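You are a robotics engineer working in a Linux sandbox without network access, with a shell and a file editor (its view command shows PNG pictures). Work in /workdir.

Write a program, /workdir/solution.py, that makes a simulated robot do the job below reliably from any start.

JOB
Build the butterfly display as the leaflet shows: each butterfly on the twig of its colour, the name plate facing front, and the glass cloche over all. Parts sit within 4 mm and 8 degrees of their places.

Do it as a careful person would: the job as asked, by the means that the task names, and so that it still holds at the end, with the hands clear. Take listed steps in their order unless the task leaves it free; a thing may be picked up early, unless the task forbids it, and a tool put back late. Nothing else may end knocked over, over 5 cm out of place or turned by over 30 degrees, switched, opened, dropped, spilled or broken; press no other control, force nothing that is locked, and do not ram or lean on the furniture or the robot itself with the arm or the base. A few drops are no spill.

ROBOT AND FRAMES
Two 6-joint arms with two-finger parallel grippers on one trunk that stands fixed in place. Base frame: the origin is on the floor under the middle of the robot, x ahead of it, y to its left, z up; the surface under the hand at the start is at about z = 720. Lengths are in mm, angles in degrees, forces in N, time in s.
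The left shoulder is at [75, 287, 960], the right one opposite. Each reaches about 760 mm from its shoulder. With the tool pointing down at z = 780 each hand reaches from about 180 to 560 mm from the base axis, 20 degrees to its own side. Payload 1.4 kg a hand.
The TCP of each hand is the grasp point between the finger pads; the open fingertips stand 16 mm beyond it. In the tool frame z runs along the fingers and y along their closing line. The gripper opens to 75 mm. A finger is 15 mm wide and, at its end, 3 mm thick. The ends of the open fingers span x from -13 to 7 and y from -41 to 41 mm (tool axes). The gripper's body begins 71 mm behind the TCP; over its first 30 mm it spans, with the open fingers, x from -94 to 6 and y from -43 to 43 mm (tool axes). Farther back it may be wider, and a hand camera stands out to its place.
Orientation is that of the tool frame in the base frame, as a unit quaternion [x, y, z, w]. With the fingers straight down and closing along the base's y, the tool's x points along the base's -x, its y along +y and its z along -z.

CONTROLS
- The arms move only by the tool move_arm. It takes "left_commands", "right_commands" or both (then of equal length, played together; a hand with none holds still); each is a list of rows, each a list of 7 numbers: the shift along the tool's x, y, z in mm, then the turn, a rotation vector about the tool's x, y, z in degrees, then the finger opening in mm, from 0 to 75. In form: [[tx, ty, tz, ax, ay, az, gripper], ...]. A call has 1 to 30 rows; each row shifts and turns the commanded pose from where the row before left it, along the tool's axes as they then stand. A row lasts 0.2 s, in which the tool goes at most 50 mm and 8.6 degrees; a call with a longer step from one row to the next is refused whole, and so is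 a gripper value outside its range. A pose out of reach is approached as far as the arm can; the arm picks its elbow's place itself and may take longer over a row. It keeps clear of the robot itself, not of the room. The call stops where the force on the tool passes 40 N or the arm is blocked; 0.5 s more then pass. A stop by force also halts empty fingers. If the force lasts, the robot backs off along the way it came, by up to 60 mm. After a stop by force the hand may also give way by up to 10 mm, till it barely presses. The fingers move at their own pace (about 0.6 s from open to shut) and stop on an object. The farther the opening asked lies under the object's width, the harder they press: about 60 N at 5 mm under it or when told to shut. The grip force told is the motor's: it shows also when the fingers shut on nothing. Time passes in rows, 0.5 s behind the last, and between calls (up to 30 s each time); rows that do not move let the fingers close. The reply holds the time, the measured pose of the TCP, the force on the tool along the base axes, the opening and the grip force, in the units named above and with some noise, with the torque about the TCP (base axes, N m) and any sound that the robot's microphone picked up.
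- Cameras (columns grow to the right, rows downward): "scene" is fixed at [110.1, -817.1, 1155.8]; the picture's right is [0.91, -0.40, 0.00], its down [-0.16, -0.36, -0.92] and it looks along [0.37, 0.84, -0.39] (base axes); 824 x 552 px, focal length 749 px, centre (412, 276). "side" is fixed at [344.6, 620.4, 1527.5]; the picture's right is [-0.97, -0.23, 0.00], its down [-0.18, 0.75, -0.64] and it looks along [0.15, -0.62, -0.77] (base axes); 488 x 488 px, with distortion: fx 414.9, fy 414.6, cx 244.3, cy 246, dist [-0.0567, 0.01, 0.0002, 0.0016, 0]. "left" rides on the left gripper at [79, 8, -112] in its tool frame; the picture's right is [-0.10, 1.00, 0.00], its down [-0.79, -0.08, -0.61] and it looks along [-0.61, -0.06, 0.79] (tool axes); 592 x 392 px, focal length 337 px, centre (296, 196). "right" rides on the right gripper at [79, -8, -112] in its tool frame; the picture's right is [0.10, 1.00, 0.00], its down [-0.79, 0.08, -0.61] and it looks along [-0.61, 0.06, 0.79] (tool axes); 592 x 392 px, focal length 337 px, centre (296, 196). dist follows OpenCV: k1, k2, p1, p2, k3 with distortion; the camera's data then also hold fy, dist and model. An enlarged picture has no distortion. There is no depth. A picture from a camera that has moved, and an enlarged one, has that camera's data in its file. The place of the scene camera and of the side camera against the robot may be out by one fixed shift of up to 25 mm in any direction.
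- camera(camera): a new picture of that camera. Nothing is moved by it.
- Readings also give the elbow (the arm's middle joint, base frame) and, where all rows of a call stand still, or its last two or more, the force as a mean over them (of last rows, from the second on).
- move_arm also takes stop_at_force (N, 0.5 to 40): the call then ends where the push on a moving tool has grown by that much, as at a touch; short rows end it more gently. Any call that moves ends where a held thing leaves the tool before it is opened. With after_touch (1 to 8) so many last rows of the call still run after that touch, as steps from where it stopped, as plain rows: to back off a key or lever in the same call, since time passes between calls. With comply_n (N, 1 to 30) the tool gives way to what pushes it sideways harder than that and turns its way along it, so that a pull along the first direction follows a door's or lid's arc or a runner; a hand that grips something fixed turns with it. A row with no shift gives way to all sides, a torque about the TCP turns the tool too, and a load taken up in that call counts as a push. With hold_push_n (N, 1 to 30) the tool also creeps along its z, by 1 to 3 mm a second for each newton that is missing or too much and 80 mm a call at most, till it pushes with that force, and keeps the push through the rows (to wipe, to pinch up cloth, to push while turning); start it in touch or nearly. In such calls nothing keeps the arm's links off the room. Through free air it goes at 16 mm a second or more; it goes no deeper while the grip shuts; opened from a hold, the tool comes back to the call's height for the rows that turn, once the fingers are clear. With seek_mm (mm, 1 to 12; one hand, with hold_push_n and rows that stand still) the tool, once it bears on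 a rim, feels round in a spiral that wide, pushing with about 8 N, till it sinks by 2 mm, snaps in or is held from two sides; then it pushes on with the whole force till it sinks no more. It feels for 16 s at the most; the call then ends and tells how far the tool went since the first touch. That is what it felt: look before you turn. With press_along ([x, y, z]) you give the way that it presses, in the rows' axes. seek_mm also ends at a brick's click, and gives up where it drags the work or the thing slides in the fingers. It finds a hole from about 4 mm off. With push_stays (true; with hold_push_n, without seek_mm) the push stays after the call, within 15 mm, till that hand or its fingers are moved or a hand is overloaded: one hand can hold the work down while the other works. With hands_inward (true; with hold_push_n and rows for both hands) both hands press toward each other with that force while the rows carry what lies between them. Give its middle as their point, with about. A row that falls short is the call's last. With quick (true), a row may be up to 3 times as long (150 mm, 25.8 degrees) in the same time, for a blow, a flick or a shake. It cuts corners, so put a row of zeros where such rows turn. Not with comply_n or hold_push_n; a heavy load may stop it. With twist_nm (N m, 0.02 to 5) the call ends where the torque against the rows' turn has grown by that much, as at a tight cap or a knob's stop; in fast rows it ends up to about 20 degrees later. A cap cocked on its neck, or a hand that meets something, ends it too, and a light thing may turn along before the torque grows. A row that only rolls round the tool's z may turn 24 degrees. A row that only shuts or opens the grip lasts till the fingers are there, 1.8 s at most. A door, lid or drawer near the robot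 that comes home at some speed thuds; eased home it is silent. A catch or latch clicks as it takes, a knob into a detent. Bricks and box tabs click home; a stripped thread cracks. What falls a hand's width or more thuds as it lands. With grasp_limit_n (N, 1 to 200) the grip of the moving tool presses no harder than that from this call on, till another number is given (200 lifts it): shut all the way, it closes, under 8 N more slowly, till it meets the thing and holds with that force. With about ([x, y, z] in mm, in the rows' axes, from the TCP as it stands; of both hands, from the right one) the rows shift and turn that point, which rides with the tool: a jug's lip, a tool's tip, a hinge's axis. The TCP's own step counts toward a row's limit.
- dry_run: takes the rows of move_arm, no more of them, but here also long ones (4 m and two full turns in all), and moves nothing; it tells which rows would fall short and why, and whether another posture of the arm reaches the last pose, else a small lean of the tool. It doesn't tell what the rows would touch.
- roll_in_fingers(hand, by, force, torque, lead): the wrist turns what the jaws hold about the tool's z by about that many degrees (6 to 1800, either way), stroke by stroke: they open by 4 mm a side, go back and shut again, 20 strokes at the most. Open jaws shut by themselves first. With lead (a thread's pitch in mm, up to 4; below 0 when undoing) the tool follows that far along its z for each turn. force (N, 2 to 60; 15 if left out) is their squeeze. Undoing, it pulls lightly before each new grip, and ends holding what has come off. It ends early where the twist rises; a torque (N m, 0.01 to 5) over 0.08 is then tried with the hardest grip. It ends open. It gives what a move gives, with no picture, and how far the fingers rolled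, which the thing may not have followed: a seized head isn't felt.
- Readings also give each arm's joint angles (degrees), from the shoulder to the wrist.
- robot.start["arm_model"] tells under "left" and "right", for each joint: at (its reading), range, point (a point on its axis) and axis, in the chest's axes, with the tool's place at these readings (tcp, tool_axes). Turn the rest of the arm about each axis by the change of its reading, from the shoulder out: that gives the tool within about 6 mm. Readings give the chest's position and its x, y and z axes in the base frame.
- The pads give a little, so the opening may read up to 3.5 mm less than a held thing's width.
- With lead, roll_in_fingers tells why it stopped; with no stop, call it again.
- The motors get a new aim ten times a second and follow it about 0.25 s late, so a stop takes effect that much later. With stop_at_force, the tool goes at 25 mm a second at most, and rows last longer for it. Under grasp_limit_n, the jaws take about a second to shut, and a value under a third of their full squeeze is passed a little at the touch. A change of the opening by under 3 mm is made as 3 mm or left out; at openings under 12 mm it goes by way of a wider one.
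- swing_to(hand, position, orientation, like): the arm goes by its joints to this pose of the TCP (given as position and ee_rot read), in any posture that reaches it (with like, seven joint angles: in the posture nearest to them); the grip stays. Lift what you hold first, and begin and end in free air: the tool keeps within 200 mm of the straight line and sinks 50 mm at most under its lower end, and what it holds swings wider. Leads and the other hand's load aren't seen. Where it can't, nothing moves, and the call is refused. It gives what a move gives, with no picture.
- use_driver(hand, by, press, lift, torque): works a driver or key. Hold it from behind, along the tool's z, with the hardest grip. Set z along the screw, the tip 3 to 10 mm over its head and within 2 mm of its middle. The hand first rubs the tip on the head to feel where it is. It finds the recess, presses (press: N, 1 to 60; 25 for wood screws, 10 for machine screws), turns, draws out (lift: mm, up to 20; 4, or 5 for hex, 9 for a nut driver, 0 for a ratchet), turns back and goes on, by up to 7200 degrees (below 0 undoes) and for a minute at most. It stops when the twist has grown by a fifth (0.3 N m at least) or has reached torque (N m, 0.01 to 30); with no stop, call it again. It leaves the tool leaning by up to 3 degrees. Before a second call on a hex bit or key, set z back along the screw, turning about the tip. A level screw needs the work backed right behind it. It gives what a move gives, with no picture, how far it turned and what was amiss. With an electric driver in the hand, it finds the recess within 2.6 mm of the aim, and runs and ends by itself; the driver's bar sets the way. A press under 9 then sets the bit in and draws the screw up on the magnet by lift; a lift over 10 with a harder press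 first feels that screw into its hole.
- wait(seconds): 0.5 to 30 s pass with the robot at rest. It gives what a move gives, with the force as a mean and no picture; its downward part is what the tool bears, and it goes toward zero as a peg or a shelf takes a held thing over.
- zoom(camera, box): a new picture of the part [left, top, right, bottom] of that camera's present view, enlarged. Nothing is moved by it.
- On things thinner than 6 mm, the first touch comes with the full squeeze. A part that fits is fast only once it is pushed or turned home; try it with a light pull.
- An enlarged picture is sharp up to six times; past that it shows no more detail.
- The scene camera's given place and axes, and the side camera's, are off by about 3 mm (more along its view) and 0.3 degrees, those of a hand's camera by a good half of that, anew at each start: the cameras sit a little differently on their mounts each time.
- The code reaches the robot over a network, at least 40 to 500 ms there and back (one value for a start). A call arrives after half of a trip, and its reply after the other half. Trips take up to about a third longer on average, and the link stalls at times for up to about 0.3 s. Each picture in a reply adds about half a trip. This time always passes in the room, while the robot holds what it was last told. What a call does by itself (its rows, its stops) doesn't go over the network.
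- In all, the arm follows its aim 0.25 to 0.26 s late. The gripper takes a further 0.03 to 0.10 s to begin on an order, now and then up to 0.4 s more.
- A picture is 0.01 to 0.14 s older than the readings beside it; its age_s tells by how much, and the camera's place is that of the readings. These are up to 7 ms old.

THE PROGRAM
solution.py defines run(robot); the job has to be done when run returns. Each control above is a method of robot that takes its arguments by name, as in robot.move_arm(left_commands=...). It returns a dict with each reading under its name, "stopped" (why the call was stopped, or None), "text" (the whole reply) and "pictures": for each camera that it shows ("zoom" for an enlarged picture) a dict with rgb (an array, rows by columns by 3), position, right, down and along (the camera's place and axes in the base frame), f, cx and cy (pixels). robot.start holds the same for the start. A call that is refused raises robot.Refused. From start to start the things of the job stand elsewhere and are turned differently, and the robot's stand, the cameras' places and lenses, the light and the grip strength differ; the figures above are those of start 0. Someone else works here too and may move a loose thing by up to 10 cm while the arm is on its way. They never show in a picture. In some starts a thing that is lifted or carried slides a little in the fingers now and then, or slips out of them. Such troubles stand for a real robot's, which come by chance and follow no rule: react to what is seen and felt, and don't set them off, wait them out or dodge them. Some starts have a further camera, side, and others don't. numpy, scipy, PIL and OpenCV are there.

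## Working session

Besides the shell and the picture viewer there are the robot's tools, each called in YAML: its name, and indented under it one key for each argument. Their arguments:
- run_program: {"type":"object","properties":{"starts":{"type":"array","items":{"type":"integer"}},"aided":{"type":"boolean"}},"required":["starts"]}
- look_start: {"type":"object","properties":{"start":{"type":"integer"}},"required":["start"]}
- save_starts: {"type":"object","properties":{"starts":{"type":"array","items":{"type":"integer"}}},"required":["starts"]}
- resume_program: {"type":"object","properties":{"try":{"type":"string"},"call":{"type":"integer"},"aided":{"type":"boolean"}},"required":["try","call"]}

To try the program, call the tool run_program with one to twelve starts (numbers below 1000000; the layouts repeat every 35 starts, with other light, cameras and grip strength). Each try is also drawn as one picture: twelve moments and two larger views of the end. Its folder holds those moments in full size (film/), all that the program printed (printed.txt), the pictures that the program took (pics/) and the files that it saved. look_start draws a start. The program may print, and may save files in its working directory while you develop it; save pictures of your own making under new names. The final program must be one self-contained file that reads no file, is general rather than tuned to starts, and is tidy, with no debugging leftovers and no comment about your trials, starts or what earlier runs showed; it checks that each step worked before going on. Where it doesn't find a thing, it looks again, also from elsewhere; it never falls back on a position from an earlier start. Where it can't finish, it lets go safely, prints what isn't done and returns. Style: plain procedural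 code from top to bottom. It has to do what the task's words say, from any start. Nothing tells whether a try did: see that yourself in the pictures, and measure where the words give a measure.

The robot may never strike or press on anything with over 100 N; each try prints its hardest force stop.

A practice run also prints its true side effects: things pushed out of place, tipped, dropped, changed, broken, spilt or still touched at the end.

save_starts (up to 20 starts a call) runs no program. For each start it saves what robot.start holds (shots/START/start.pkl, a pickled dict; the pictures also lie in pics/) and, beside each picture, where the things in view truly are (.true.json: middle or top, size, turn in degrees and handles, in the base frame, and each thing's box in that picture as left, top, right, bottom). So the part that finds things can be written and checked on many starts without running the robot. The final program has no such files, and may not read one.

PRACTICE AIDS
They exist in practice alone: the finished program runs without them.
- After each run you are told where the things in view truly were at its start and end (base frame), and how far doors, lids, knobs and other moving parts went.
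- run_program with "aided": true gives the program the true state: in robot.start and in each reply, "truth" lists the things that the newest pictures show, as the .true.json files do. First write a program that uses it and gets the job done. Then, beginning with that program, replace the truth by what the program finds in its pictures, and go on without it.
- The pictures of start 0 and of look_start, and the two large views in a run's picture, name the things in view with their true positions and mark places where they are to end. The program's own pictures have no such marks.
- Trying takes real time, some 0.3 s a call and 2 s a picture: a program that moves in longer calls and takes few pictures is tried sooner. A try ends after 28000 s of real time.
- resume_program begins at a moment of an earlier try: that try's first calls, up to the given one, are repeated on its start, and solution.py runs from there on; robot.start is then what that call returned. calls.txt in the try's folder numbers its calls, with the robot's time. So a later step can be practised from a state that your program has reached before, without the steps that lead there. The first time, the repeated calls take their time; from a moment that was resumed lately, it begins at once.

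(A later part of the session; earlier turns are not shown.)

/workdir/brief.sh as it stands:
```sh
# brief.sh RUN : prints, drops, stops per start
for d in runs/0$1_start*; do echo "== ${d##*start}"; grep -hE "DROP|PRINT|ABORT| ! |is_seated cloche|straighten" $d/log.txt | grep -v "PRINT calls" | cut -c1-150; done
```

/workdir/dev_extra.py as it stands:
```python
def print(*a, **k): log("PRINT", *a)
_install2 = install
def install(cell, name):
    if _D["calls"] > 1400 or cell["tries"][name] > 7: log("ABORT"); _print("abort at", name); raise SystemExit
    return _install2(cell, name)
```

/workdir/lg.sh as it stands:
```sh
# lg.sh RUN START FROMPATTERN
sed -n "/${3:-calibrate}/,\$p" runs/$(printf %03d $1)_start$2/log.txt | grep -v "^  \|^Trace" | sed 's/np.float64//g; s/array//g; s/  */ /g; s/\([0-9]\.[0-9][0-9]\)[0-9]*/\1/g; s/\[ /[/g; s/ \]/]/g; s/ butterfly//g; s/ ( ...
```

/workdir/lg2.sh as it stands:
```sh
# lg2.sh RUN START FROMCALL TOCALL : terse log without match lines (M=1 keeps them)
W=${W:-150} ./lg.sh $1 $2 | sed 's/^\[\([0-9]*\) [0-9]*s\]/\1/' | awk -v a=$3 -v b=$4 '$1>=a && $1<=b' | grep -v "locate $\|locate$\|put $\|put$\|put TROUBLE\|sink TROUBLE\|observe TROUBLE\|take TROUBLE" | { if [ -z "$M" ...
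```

```bash
cd /workdir && for f in runs/0[1-5]*/log.txt; do awk -v f=$f '/=====/{p=$0; sub(/.*===== /,"",p)} /\] take /{n++} /left the tool|not in the fingers|thud/{print substr(f,6,13), $1, p, "take#" n}' $f; done | uniq | paste - - ; echo; cat dev_extra_drop.py
```

```text
016_start9/lo [211 toadstool take#2	017_start18/l [1814 snail take#25
017_start18/l [2086 name plate take#27	017_start7/lo [584 yellow butterfly take#12
020_start15/l [255 toadstool take#4	021_start3/lo [144 snail take#1
021_start3/lo [144 snail take#2	027_start41/l [892 cloche take#18
027_start41/l [892 cloche take#19	028_start41/l [925 cloche take#
028_start41/l [925 cloche take#1	030_start41/l [1041  take#1
031_start41/l [1117  take#14	032_start44/l [106 fir cone take#1
032_start51/l [441 green butterfly take#8	032_start51/l [845 orange butterfly take#9
032_start51/l [933 orange butterfly take#9	032_start52/l [370 white butterfly take#7
032_start52/l [371 white butterfly take#7	032_start52/l [414 green butterfly take#8
032_start54/l [160 snail take#2	032_start54/l [306 name plate take#6
032_start54/l [465 white butterfly take#10	032_start54/l [550 green butterfly take#12
032_start55/l [98 fir cone take#1	032_start55/l [168 snail take#3
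032_start55/l [431 white butterfly take#9	032_start55/l [719 white butterfly take#9
032_start55/l [743 green butterfly take#11	032_start58/l [98 fir cone take#1
032_start58/l [99 fir cone take#1	032_start58/l [190 snail take#3
032_start58/l [596 orange butterfly take#13	035_start115/ [180 toadstool take#2
036_start142/ [799 cloche take#17	043_start194/ [132 snail take#1
043_start269/ [154 snail take#2	050_start357/ [288 fir cone take#3
050_start357/ [346 toadstool take#5	050_start357/ [453 fir cone take#7
050_start357/ [478 fir cone take#9	051_start357/ [320 toadstool take#1
056_start385/ [195 toadstool take#3	

def print(*a, **k): log("PRINT", *a)
_install2 = install
def install(cell, name):
    if _D["calls"] > 1700 or cell["tries"][name] > 7 or name == "cloche": log("ABORT"); _print("abort at", name); raise SystemExit
    return _install2(cell, name)
_send2 = send
_DR = dict(plan={}, count={}, rng=None)
def send(cell, arm, poses, *a, **k):
    name = arm["holds"]
    if _DR["rng"] is None: _DR["rng"] = np.random.default_rng(int(abs(arm["command"][:3, 3].sum()) * 10))
    if name and name != "cloche":
        if name not in _DR["plan"]: _DR["plan"][name] = _DR["rng"].choice([0, 1, 2, 3, 4], p=DROP_P)
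        _DR["count"][name] = n = _DR["count"].get(name, 0) + 1
        if n == _DR["plan"][name]:
            _send2(cell, arm, poses[:max(len(poses) // 2, 1)] if n == 3 else poses, *a, **k)
            arm["aim"] = joints_for(arm["hand"], arm["command"])
            log("DROP", name, "phase", n, held_pose(arm)[:3, 3].round())
            for opening in (arm["width"] + 12, 0.0):
                arm["opening"] = opening; _send2(cell, arm, [arm["command"]] * 3)
            return True
    return _send2(cell, arm, poses, *a, **k)
DROP_P = [0.65, 0.14, 0.14, 0.07, 0.0]
```

```bash
cd /workdir && python3 build.py
```

```text
2546 lines
```

run_program:
  starts: [460,473,461,471,463,476]

```text
start 460: the program ran to its end; ended at 1307 s after 982 calls; force stops 0; side effects: none; picture: runs/058_start460/film.png
truly, at the start (base frame, mm): round cloche base middle [522.0, 0.0, 747.0], turned -90.0 degrees; lower branch middle [453.0, 190.0, 765.0], turned -90.0 degrees; blue butterfly middle [502.0, -260.0, 763.0], turned -90.0 degrees; orange butterfly middle [577.0, -290.0, 763.0], turned -90.0 degrees; white butterfly middle [427.0, -305.0, 763.0], turned -90.0 degrees; green butterfly middle [577.0, -140.0, 763.0], turned -90.0 degrees; upper branch middle [594.0, 180.0, 768.0], turned -90.0 degrees; yellow butterfly middle [427.0, -380.0, 763.0], turned -90.0 degrees; red butterfly middle [577.0, -215.0, 763.0], turned -90.0 degrees; pink butterfly middle [427.0, -230.0, 763.0], turned -90.0 degrees; teal butterfly middle [502.0, -335.0, 763.0], turned -90.0 degrees; purple butterfly middle [502.0, -185.0, 763.0], turned -90.0 degrees; snail shell middle [530.0, 216.0, 744.0], turned -84.0 degrees; toadstool middle [449.0, 378.0, 750.0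], turned 149.0 degrees; fir cone middle [478.0, 480.0, 742.0], turned 51.0 degrees; butterfly name plate middle [382.0, 0.0, 748.0], turned -90.0 degrees
truly, at the end (base frame, mm): round cloche base middle [522.0, 0.0, 747.0], turned -90.0 degrees; lower branch middle [543.0, 0.0, 784.0], turned -90.0 degrees; blue butterfly middle [528.0, 52.0, 816.0], turned -89.0 degrees; orange butterfly middle [528.0, -52.0, 816.0], turned -87.0 degrees; white butterfly middle [567.0, 27.0, 816.0], turned -91.0 degrees; green butterfly middle [569.0, -26.0, 816.0], turned -86.0 degrees; upper branch middle [524.0, 0.0, 837.0], turned -90.0 degrees; yellow butterfly middle [502.0, 30.0, 870.0], turned -91.0 degrees; red butterfly middle [501.0, -30.0, 870.0], turned -86.0 degrees; pink butterfly middle [549.0, 36.0, 870.0], turned -92.0 degrees; teal butterfly middle [549.0, -32.0, 870.0], turned -90.0 degrees; purple butterfly middle [528.0, -1.0, 889.0], turned -89.0 degrees; snail shell middle [488.0, 0.0, 773.0], turned -57.0 degrees; toadstool middle [488.0, 42.0, 778.0], turned 143.0 degrees; fir cone middle [488.0, -43.0, 779.0], turned 26.0 degrees; butterfly name plate middle [462.0, 0.0, 771.0], turned -89.0 degrees

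start 473: the program ran to its end; ended at 1535 s after 994 calls; force stops 0; side effects: none; picture: runs/058_start473/film.png
truly, at the start (base frame, mm): round cloche base middle [563.0, -52.0, 747.0], turned -89.0 degrees; lower branch middle [564.0, 128.0, 759.0], turned -88.0 degrees; blue butterfly middle [547.0, -312.0, 763.0], turned -89.0 degrees; orange butterfly middle [622.0, -341.0, 763.0], turned -89.0 degrees; white butterfly middle [472.0, -358.0, 763.0], turned -89.0 degrees; green butterfly middle [620.0, -191.0, 763.0], turned -89.0 degrees; upper branch middle [397.0, 227.0, 764.0], turned -87.0 degrees; yellow butterfly middle [473.0, -433.0, 763.0], turned -89.0 degrees; red butterfly middle [621.0, -266.0, 763.0], turned -89.0 degrees; pink butterfly middle [471.0, -283.0, 763.0], turned -89.0 degrees; teal butterfly middle [548.0, -387.0, 763.0], turned -89.0 degrees; purple butterfly middle [546.0, -237.0, 763.0], turned -89.0 degrees; snail shell middle [486.0, 306.0, 744.0], turned 79.0 degrees; toadstool middle [572.0, 417.0, 741.0], turned -112.0 degrees; fir cone middle [528.0, 423.0, 742.0], turned -108.0 degrees; butterfly name plate middle [423.0, -54.0, 748.0], turned -89.0 degrees
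truly, at the end (base frame, mm): round cloche base middle [563.0, -52.0, 747.0], turned -89.0 degrees; lower branch middle [583.0, -52.0, 784.0], turned -89.0 degrees; blue butterfly middle [568.0, 0.0, 816.0], turned -89.0 degrees; orange butterfly middle [568.0, -105.0, 816.0], turned -89.0 degrees; white butterfly middle [608.0, -28.0, 816.0], turned -90.0 degrees; green butterfly middle [609.0, -76.0, 816.0], turned -89.0 degrees; upper branch middle [564.0, -52.0, 837.0], turned -89.0 degrees; yellow butterfly middle [538.0, -22.0, 870.0], turned -87.0 degrees; red butterfly middle [541.0, -84.0, 870.0], turned -88.0 degrees; pink butterfly middle [589.0, -19.0, 870.0], turned -89.0 degrees; teal butterfly middle [590.0, -84.0, 870.0], turned -88.0 degrees; purple butterfly middle [569.0, -53.0, 889.0], turned -85.0 degrees; snail shell middle [530.0, -52.0, 773.0], turned 108.0 degrees; toadstool middle [529.0, -9.0, 778.0], turned -90.0 degrees; fir cone middle [530.0, -96.0, 779.0], turned -103.0 degrees; butterfly name plate middle [504.0, -52.0, 771.0], turned -90.0 degrees

start 461: the program ran to its end; ended at 1355 s after 972 calls; force stops 0; side effects: none; picture: runs/058_start461/film.png
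truly, at the start (base frame, mm): round cloche base middle [522.0, 50.0, 747.0], turned -90.0 degrees; lower branch middle [480.0, 218.0, 754.0], turned 174.0 degrees; blue butterfly middle [502.0, -210.0, 763.0], turned -90.0 degrees; orange butterfly middle [577.0, -240.0, 763.0], turned -90.0 degrees; white butterfly middle [427.0, -255.0, 763.0], turned -90.0 degrees; green butterfly middle [577.0, -90.0, 763.0], turned -90.0 degrees; upper branch middle [594.0, 230.0, 768.0], turned -90.0 degrees; yellow butterfly middle [427.0, -330.0, 763.0], turned -90.0 degrees; red butterfly middle [577.0, -165.0, 763.0], turned -90.0 degrees; pink butterfly middle [427.0, -180.0, 763.0], turned -90.0 degrees; teal butterfly middle [502.0, -285.0, 763.0], turned -90.0 degrees; purple butterfly middle [502.0, -135.0, 763.0], turned -90.0 degrees; snail shell middle [371.0, 370.0, 744.0], turned -114.0 degrees; toadstool middle [464.0, 381.0, 750.0], turned -7.0 degrees; fir cone middle [453.0, 532.0, 742.0], turned -151.0 degrees; butterfly name plate middle [382.0, 50.0, 748.0], turned -90.0 degrees
truly, at the end (base frame, mm): round cloche base middle [522.0, 50.0, 747.0], turned -90.0 degrees; lower branch middle [542.0, 50.0, 784.0], turned -90.0 degrees; blue butterfly middle [525.0, 104.0, 816.0], turned -90.0 degrees; orange butterfly middle [524.0, -1.0, 816.0], turned -90.0 degrees; white butterfly middle [568.0, 75.0, 816.0], turned -92.0 degrees; green butterfly middle [566.0, 26.0, 816.0], turned -89.0 degrees; upper branch middle [523.0, 51.0, 837.0], turned -89.0 degrees; yellow butterfly middle [500.0, 81.0, 870.0], turned -86.0 degrees; red butterfly middle [500.0, 21.0, 870.0], turned -88.0 degrees; pink butterfly middle [547.0, 84.0, 870.0], turned -92.0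 degrees; teal butterfly middle [549.0, 16.0, 870.0], turned -93.0 degrees; purple butterfly middle [528.0, 52.0, 889.0], turned -85.0 degrees; snail shell middle [488.0, 50.0, 773.0], turned -123.0 degrees; toadstool middle [488.0, 93.0, 778.0], turned -89.0 degrees; fir cone middle [488.0, 8.0, 779.0], turned -153.0 degrees; butterfly name plate middle [462.0, 51.0, 771.0], turned -90.0 degrees

start 471: the program ran to its end; ended at 1307 s after 890 calls; force stops 0; side effects: none; picture: runs/058_start471/film.png
truly, at the start (base frame, mm): round cloche base middle [478.0, -54.0, 747.0], turned -90.0 degrees; lower branch middle [409.0, 136.0, 765.0], turned -90.0 degrees; blue butterfly middle [458.0, -314.0, 763.0], turned -90.0 degrees; orange butterfly middle [533.0, -344.0, 763.0], turned -90.0 degrees; white butterfly middle [383.0, -359.0, 763.0], turned -90.0 degrees; green butterfly middle [533.0, -194.0, 763.0], turned -90.0 degrees; upper branch middle [550.0, 126.0, 768.0], turned -90.0 degrees; yellow butterfly middle [383.0, -434.0, 763.0], turned -90.0 degrees; red butterfly middle [533.0, -269.0, 763.0], turned -90.0 degrees; pink butterfly middle [383.0, -284.0, 763.0], turned -90.0 degrees; teal butterfly middle [458.0, -389.0, 763.0], turned -90.0 degrees; purple butterfly middle [458.0, -239.0, 763.0], turned -90.0 degrees; snail shell middle [376.0, 416.0, 735.0], turned -12.0 degrees; toadstool middle [338.0, 197.0, 750.0], turned 72.0 degrees; fir cone middle [339.0, 406.0, 742.0], turned 27.0 degrees; butterfly name plate middle [338.0, -54.0, 748.0], turned -90.0 degrees
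truly, at the end (base frame, mm): round cloche base middle [478.0, -54.0, 747.0], turned -90.0 degrees; lower branch middle [498.0, -55.0, 784.0], turned -90.0 degrees; blue butterfly middle [484.0, -3.0, 816.0], turned -90.0 degrees; orange butterfly middle [483.0, -106.0, 816.0], turned -89.0 degrees; white butterfly middle [524.0, -29.0, 816.0], turned -89.0 degrees; green butterfly middle [524.0, -79.0, 816.0], turned -91.0 degrees; upper branch middle [479.0, -54.0, 837.0], turned -91.0 degrees; yellow butterfly middle [456.0, -25.0, 870.0], turned -91.0 degrees; red butterfly middle [454.0, -83.0, 870.0], turned -89.0 degrees; pink butterfly middle [504.0, -20.0, 870.0], turned -92.0 degrees; teal butterfly middle [501.0, -87.0, 870.0], turned -93.0 degrees; purple butterfly middle [481.0, -56.0, 889.0], turned -90.0 degrees; snail shell middle [444.0, -54.0, 773.0], turned 26.0 degrees; toadstool middle [444.0, -11.0, 778.0], turned 69.0 degrees; fir cone middle [444.0, -97.0, 779.0], turned 60.0 degrees; butterfly name plate middle [418.0, -54.0, 771.0], turned -90.0 degrees

start 463: the program ran to its end; ended at 1326 s after 901 calls; force stops 0; side effects: none; picture: runs/058_start463/film.png
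truly, at the start (base frame, mm): round cloche base middle [464.0, -59.0, 747.0], turned -89.0 degrees; lower branch middle [269.0, 116.0, 741.0], turned 113.0 degrees; blue butterfly middle [447.0, -319.0, 763.0], turned -89.0 degrees; orange butterfly middle [523.0, -348.0, 763.0], turned -89.0 degrees; white butterfly middle [373.0, -365.0, 763.0], turned -89.0 degrees; green butterfly middle [521.0, -198.0, 763.0], turned -89.0 degrees; upper branch middle [503.0, 124.0, 764.0], turned 131.0 degrees; yellow butterfly middle [374.0, -440.0, 763.0], turned -89.0 degrees; red butterfly middle [522.0, -273.0, 763.0], turned -89.0 degrees; pink butterfly middle [372.0, -290.0, 763.0], turned -89.0 degrees; teal butterfly middle [449.0, -394.0, 763.0], turned -89.0 degrees; purple butterfly middle [446.0, -244.0, 763.0], turned -89.0 degrees; snail shell middle [406.0, 284.0, 744.0], turned 8.0 degrees; toadstool middle [464.0, 411.0, 741.0], turned 143.0 degrees; fir cone middle [362.0, 417.0, 742.0], turned 171.0 degrees; butterfly name plate middle [324.0, -61.0, 748.0], turned -89.0 degrees
truly, at the end (base frame, mm): round cloche base middle [464.0, -59.0, 747.0], turned -89.0 degrees; lower branch middle [484.0, -59.0, 784.0], turned -89.0 degrees; blue butterfly middle [466.0, -7.0, 816.0], turned -88.0 degrees; orange butterfly middle [468.0, -109.0, 816.0], turned -88.0 degrees; white butterfly middle [508.0, -31.0, 816.0], turned -89.0 degrees; green butterfly middle [510.0, -82.0, 816.0], turned -89.0 degrees; upper branch middle [465.0, -59.0, 837.0], turned -90.0 degrees; yellow butterfly middle [442.0, -28.0, 870.0], turned -92.0 degrees; red butterfly middle [441.0, -88.0, 870.0], turned -88.0 degrees; pink butterfly middle [488.0, -24.0, 870.0],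 turned -89.0 degrees; teal butterfly middle [489.0, -95.0, 870.0], turned -90.0 degrees; purple butterfly middle [466.0, -58.0, 889.0], turned -90.0 degrees; snail shell middle [429.0, -59.0, 773.0], turned -4.0 degrees; toadstool middle [429.0, -16.0, 778.0], turned 163.0 degrees; fir cone middle [430.0, -102.0, 779.0], turned 124.0 degrees; butterfly name plate middle [404.0, -60.0, 771.0], turned -89.0 degrees

start 476: the program ran to its end; ended at 1399 s after 941 calls; force stops 0; side effects: none; picture: runs/058_start476/film.png
truly, at the start (base frame, mm): round cloche base middle [481.0, -42.0, 747.0], turned -90.0 degrees; lower branch middle [292.0, 132.0, 743.0], turned 99.0 degrees; blue butterfly middle [462.0, -302.0, 763.0], turned -90.0 degrees; orange butterfly middle [537.0, -332.0, 763.0], turned -90.0 degrees; white butterfly middle [387.0, -348.0, 763.0], turned -90.0 degrees; green butterfly middle [536.0, -182.0, 763.0], turned -90.0 degrees; upper branch middle [504.0, 132.0, 756.0], turned 6.0 degrees; yellow butterfly middle [387.0, -423.0, 763.0], turned -90.0 degrees; red butterfly middle [537.0, -257.0, 763.0], turned -90.0 degrees; pink butterfly middle [387.0, -273.0, 763.0], turned -90.0 degrees; teal butterfly middle [462.0, -377.0, 763.0], turned -90.0 degrees; purple butterfly middle [461.0, -227.0, 763.0], turned -90.0 degrees; snail shell middle [389.0, 436.0, 731.0], turned 172.0 degrees; toadstool middle [423.0, 283.0, 750.0], turned 115.0 degrees; fir cone middle [400.0, 183.0, 751.0], turned 118.0 degrees; butterfly name plate middle [341.0, -43.0, 748.0], turned -90.0 degrees
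truly, at the end (base frame, mm): round cloche base middle [481.0, -42.0, 747.0], turned -90.0 degrees; lower branch middle [502.0, -42.0, 784.0], turned -91.0 degrees; blue butterfly middle [485.0, 9.0, 816.0], turned -90.0 degrees; orange butterfly middle [485.0, -94.0, 816.0], turned -90.0 degrees; white butterfly middle [527.0, -19.0, 816.0], turned -90.0 degrees; green butterfly middle [527.0, -68.0, 816.0], turned -90.0 degrees; upper branch middle [482.0, -43.0, 837.0], turned -90.0 degrees; yellow butterfly middle [458.0, -14.0, 870.0], turned -92.0 degrees; red butterfly middle [458.0, -72.0, 870.0], turned -89.0 degrees; pink butterfly middle [507.0, -10.0, 870.0], turned -91.0 degrees; teal butterfly middle [506.0, -75.0, 870.0], turned -91.0 degrees; purple butterfly middle [487.0, -42.0, 889.0], turned -90.0 degrees; snail shell middle [447.0, -43.0, 773.0], turned 142.0 degrees; toadstool middle [447.0, 0.0, 778.0], turned 103.0 degrees; fir cone middle [447.0, -86.0, 779.0], turned 170.0 degrees; butterfly name plate middle [422.0, -42.0, 771.0], turned -90.0 degrees
```

```bash
cd /workdir && ./brief.sh 58 | grep -v "cloche False" | cut -c1-200 | tail -80
```

```text
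== 460
[818 1080s] PRINT red butterfly: it does not go in; trying again
[980 1300s] is_seated cloche True [ 0.9 -1.2  0.3  0.   0.   0. ] (0.0s)
[982 1307s] PRINT The display is complete.
== 461
[204 311s]    ! left None ['heard: thud']
[205 311s] PRINT toadstool: it is no longer where it was
[430 638s] PRINT white butterfly: it has turned in the fingers; trying again
[970 1348s] is_seated cloche True [  1.5   0.6  -0.5  -0.    0.  -70. ] (0.0s)
[972 1354s] PRINT The display is complete.
== 463
[899 1320s] is_seated cloche True [-1.2 -1.6 -0.3  0.  -0.   0. ] (0.0s)
[901 1326s] PRINT The display is complete.
== 471
[888 1301s] is_seated cloche True [ 1.3 -1.6 -0.1  0.   0.  -0. ] (0.0s)
[890 1307s] PRINT The display is complete.
== 473
[326 521s] PRINT lower branch: it does not sit in the fingers as expected; trying again
[992 1528s] is_seated cloche True [ 1.3 -0.6  0.7  0.   0.   0. ] (0.0s)
[994 1535s] PRINT The display is complete.
== 476
[193 317s] PRINT snail: it does not go in; trying again
[418 630s] PRINT white butterfly: it is no longer where it was
[718 1061s] straighten  (24.6s)
[939 1392s] is_seated cloche True [ 0.4 -1.1 -0.1  0.   0.  -0. ] (0.0s)
[941 1399s] PRINT The display is complete.
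```

```bash
cd /workdir && cat build.py && wc -l src/*
```

```text
# build.py [final] [resume RUN START CALL]
import glob,sys,base64
s=''.join(open(f).read() for f in sorted(glob.glob('/workdir/src/*.py')))
if 'final' not in sys.argv:
    extra=open('/workdir/dev_extra.py').read()
    if 'resume' in sys.argv:
        r,st,c=map(int,sys.argv[sys.argv.index('resume')+1:][:3])
        f=glob.glob(f'/workdir/runs/{r:03d}_start{st}*/cp{c:04d}.pkl')[0]
        extra+=f'\nimport base64\ndef prepare(cell):\n    cell.update(_pk.loads(base64.b64decode({base64.b64encode(open(f,"rb").read())!r}))); _D["calls"]={c}; _D["cell"]=cell\n    for a in cell["arms"].values(): a.setdefault("gripped",0); a.setdefault("lead",np.zeros(2)); a.setdefault("drift",np.zeros(3)); a.setdefault("aim",joints_for(a["hand"],a["command"])); a.setdefault("friction",np.zeros(6)); a.setdefault("watched",np.zeros(3))\n'
        extra+='def new_arm(*a): return None\n'
        extra+=f'_review = review\ndef review(cell):\n    if _D["calls"] > {c}: _review(cell)\n'
    for a in sys.argv:
        if a.startswith('until='): extra=extra.replace('if _D["calls"] > 1400','if name.startswith("%s") or _D["calls"] > 1400'%a[6:])
    s+=open('/workdir/dev_tail.py').read().replace('exec(open("/workdir/dev_extra.py").read())',extra)
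open('/workdir/solution.py','w').write(s); print(len(s.split('\n')),'lines')
   229 src/a_geometry.py
   233 src/b_shapes.py
   345 src/c_vision.py
   298 src/d_motion.py
   169 src/e_looking.py
   372 src/f_finding.py
   250 src/g_planning.py
   463 src/h_handling.py
    81 src/z_main.py
  2440 total
```

```bash
cd /workdir; W=170 ./lg2.sh 58 461 195 210 | cut -c1-170; echo; W=170 ./lg2.sh 58 476 405 425 | cut -c1-170
```

```text
199 is_seated toadstool False [-23.5 288.7 -28. 0. -0. 98.]
203 plan toadstool merit -1 left [0 -2 31] y-100 p50
204 ! left None ['heard: thud']
205 glance TROUBLE it is no longer where it was
205 PRINT toadstool: it is no longer where it was
205 ===== toadstool

406 #111 lower branch s0.83 tilt 1.2 yaw 0.1
406 fit_held #112 s0.80 d[0.4 -0.3 0. -0.5 0. 0.1]
406 off [0.6 -0.8 0.2 -0.1 -0.5 -0.3]
406 sink [-0.2 -0.2 0.4]
411 #113 lower branch s0.80 tilt 1.3 yaw 0.2
411 is_seated blue True [-0.1 -0.4 -0.5 -2.7 2.2 -0.5]
411 ===== white
415 is_seated white False [-140.7 -331. -52.1 -0.5 -0.3 -0.5]
415 plan white merit -7 right [0 -1 20] y-90 p-20
418 glance TROUBLE it is no longer where it was
418 PRINT white: it is no longer where it was
418 ===== white
422 is_seated white False [-140.6 -330.9 -52.1 -0.7 -0.4 -0.2]
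422 plan white merit -8 right [0 -1 20] y-90 p-15
425 glance #117 [425] white d[-1.8 0.9 -1.1]
```

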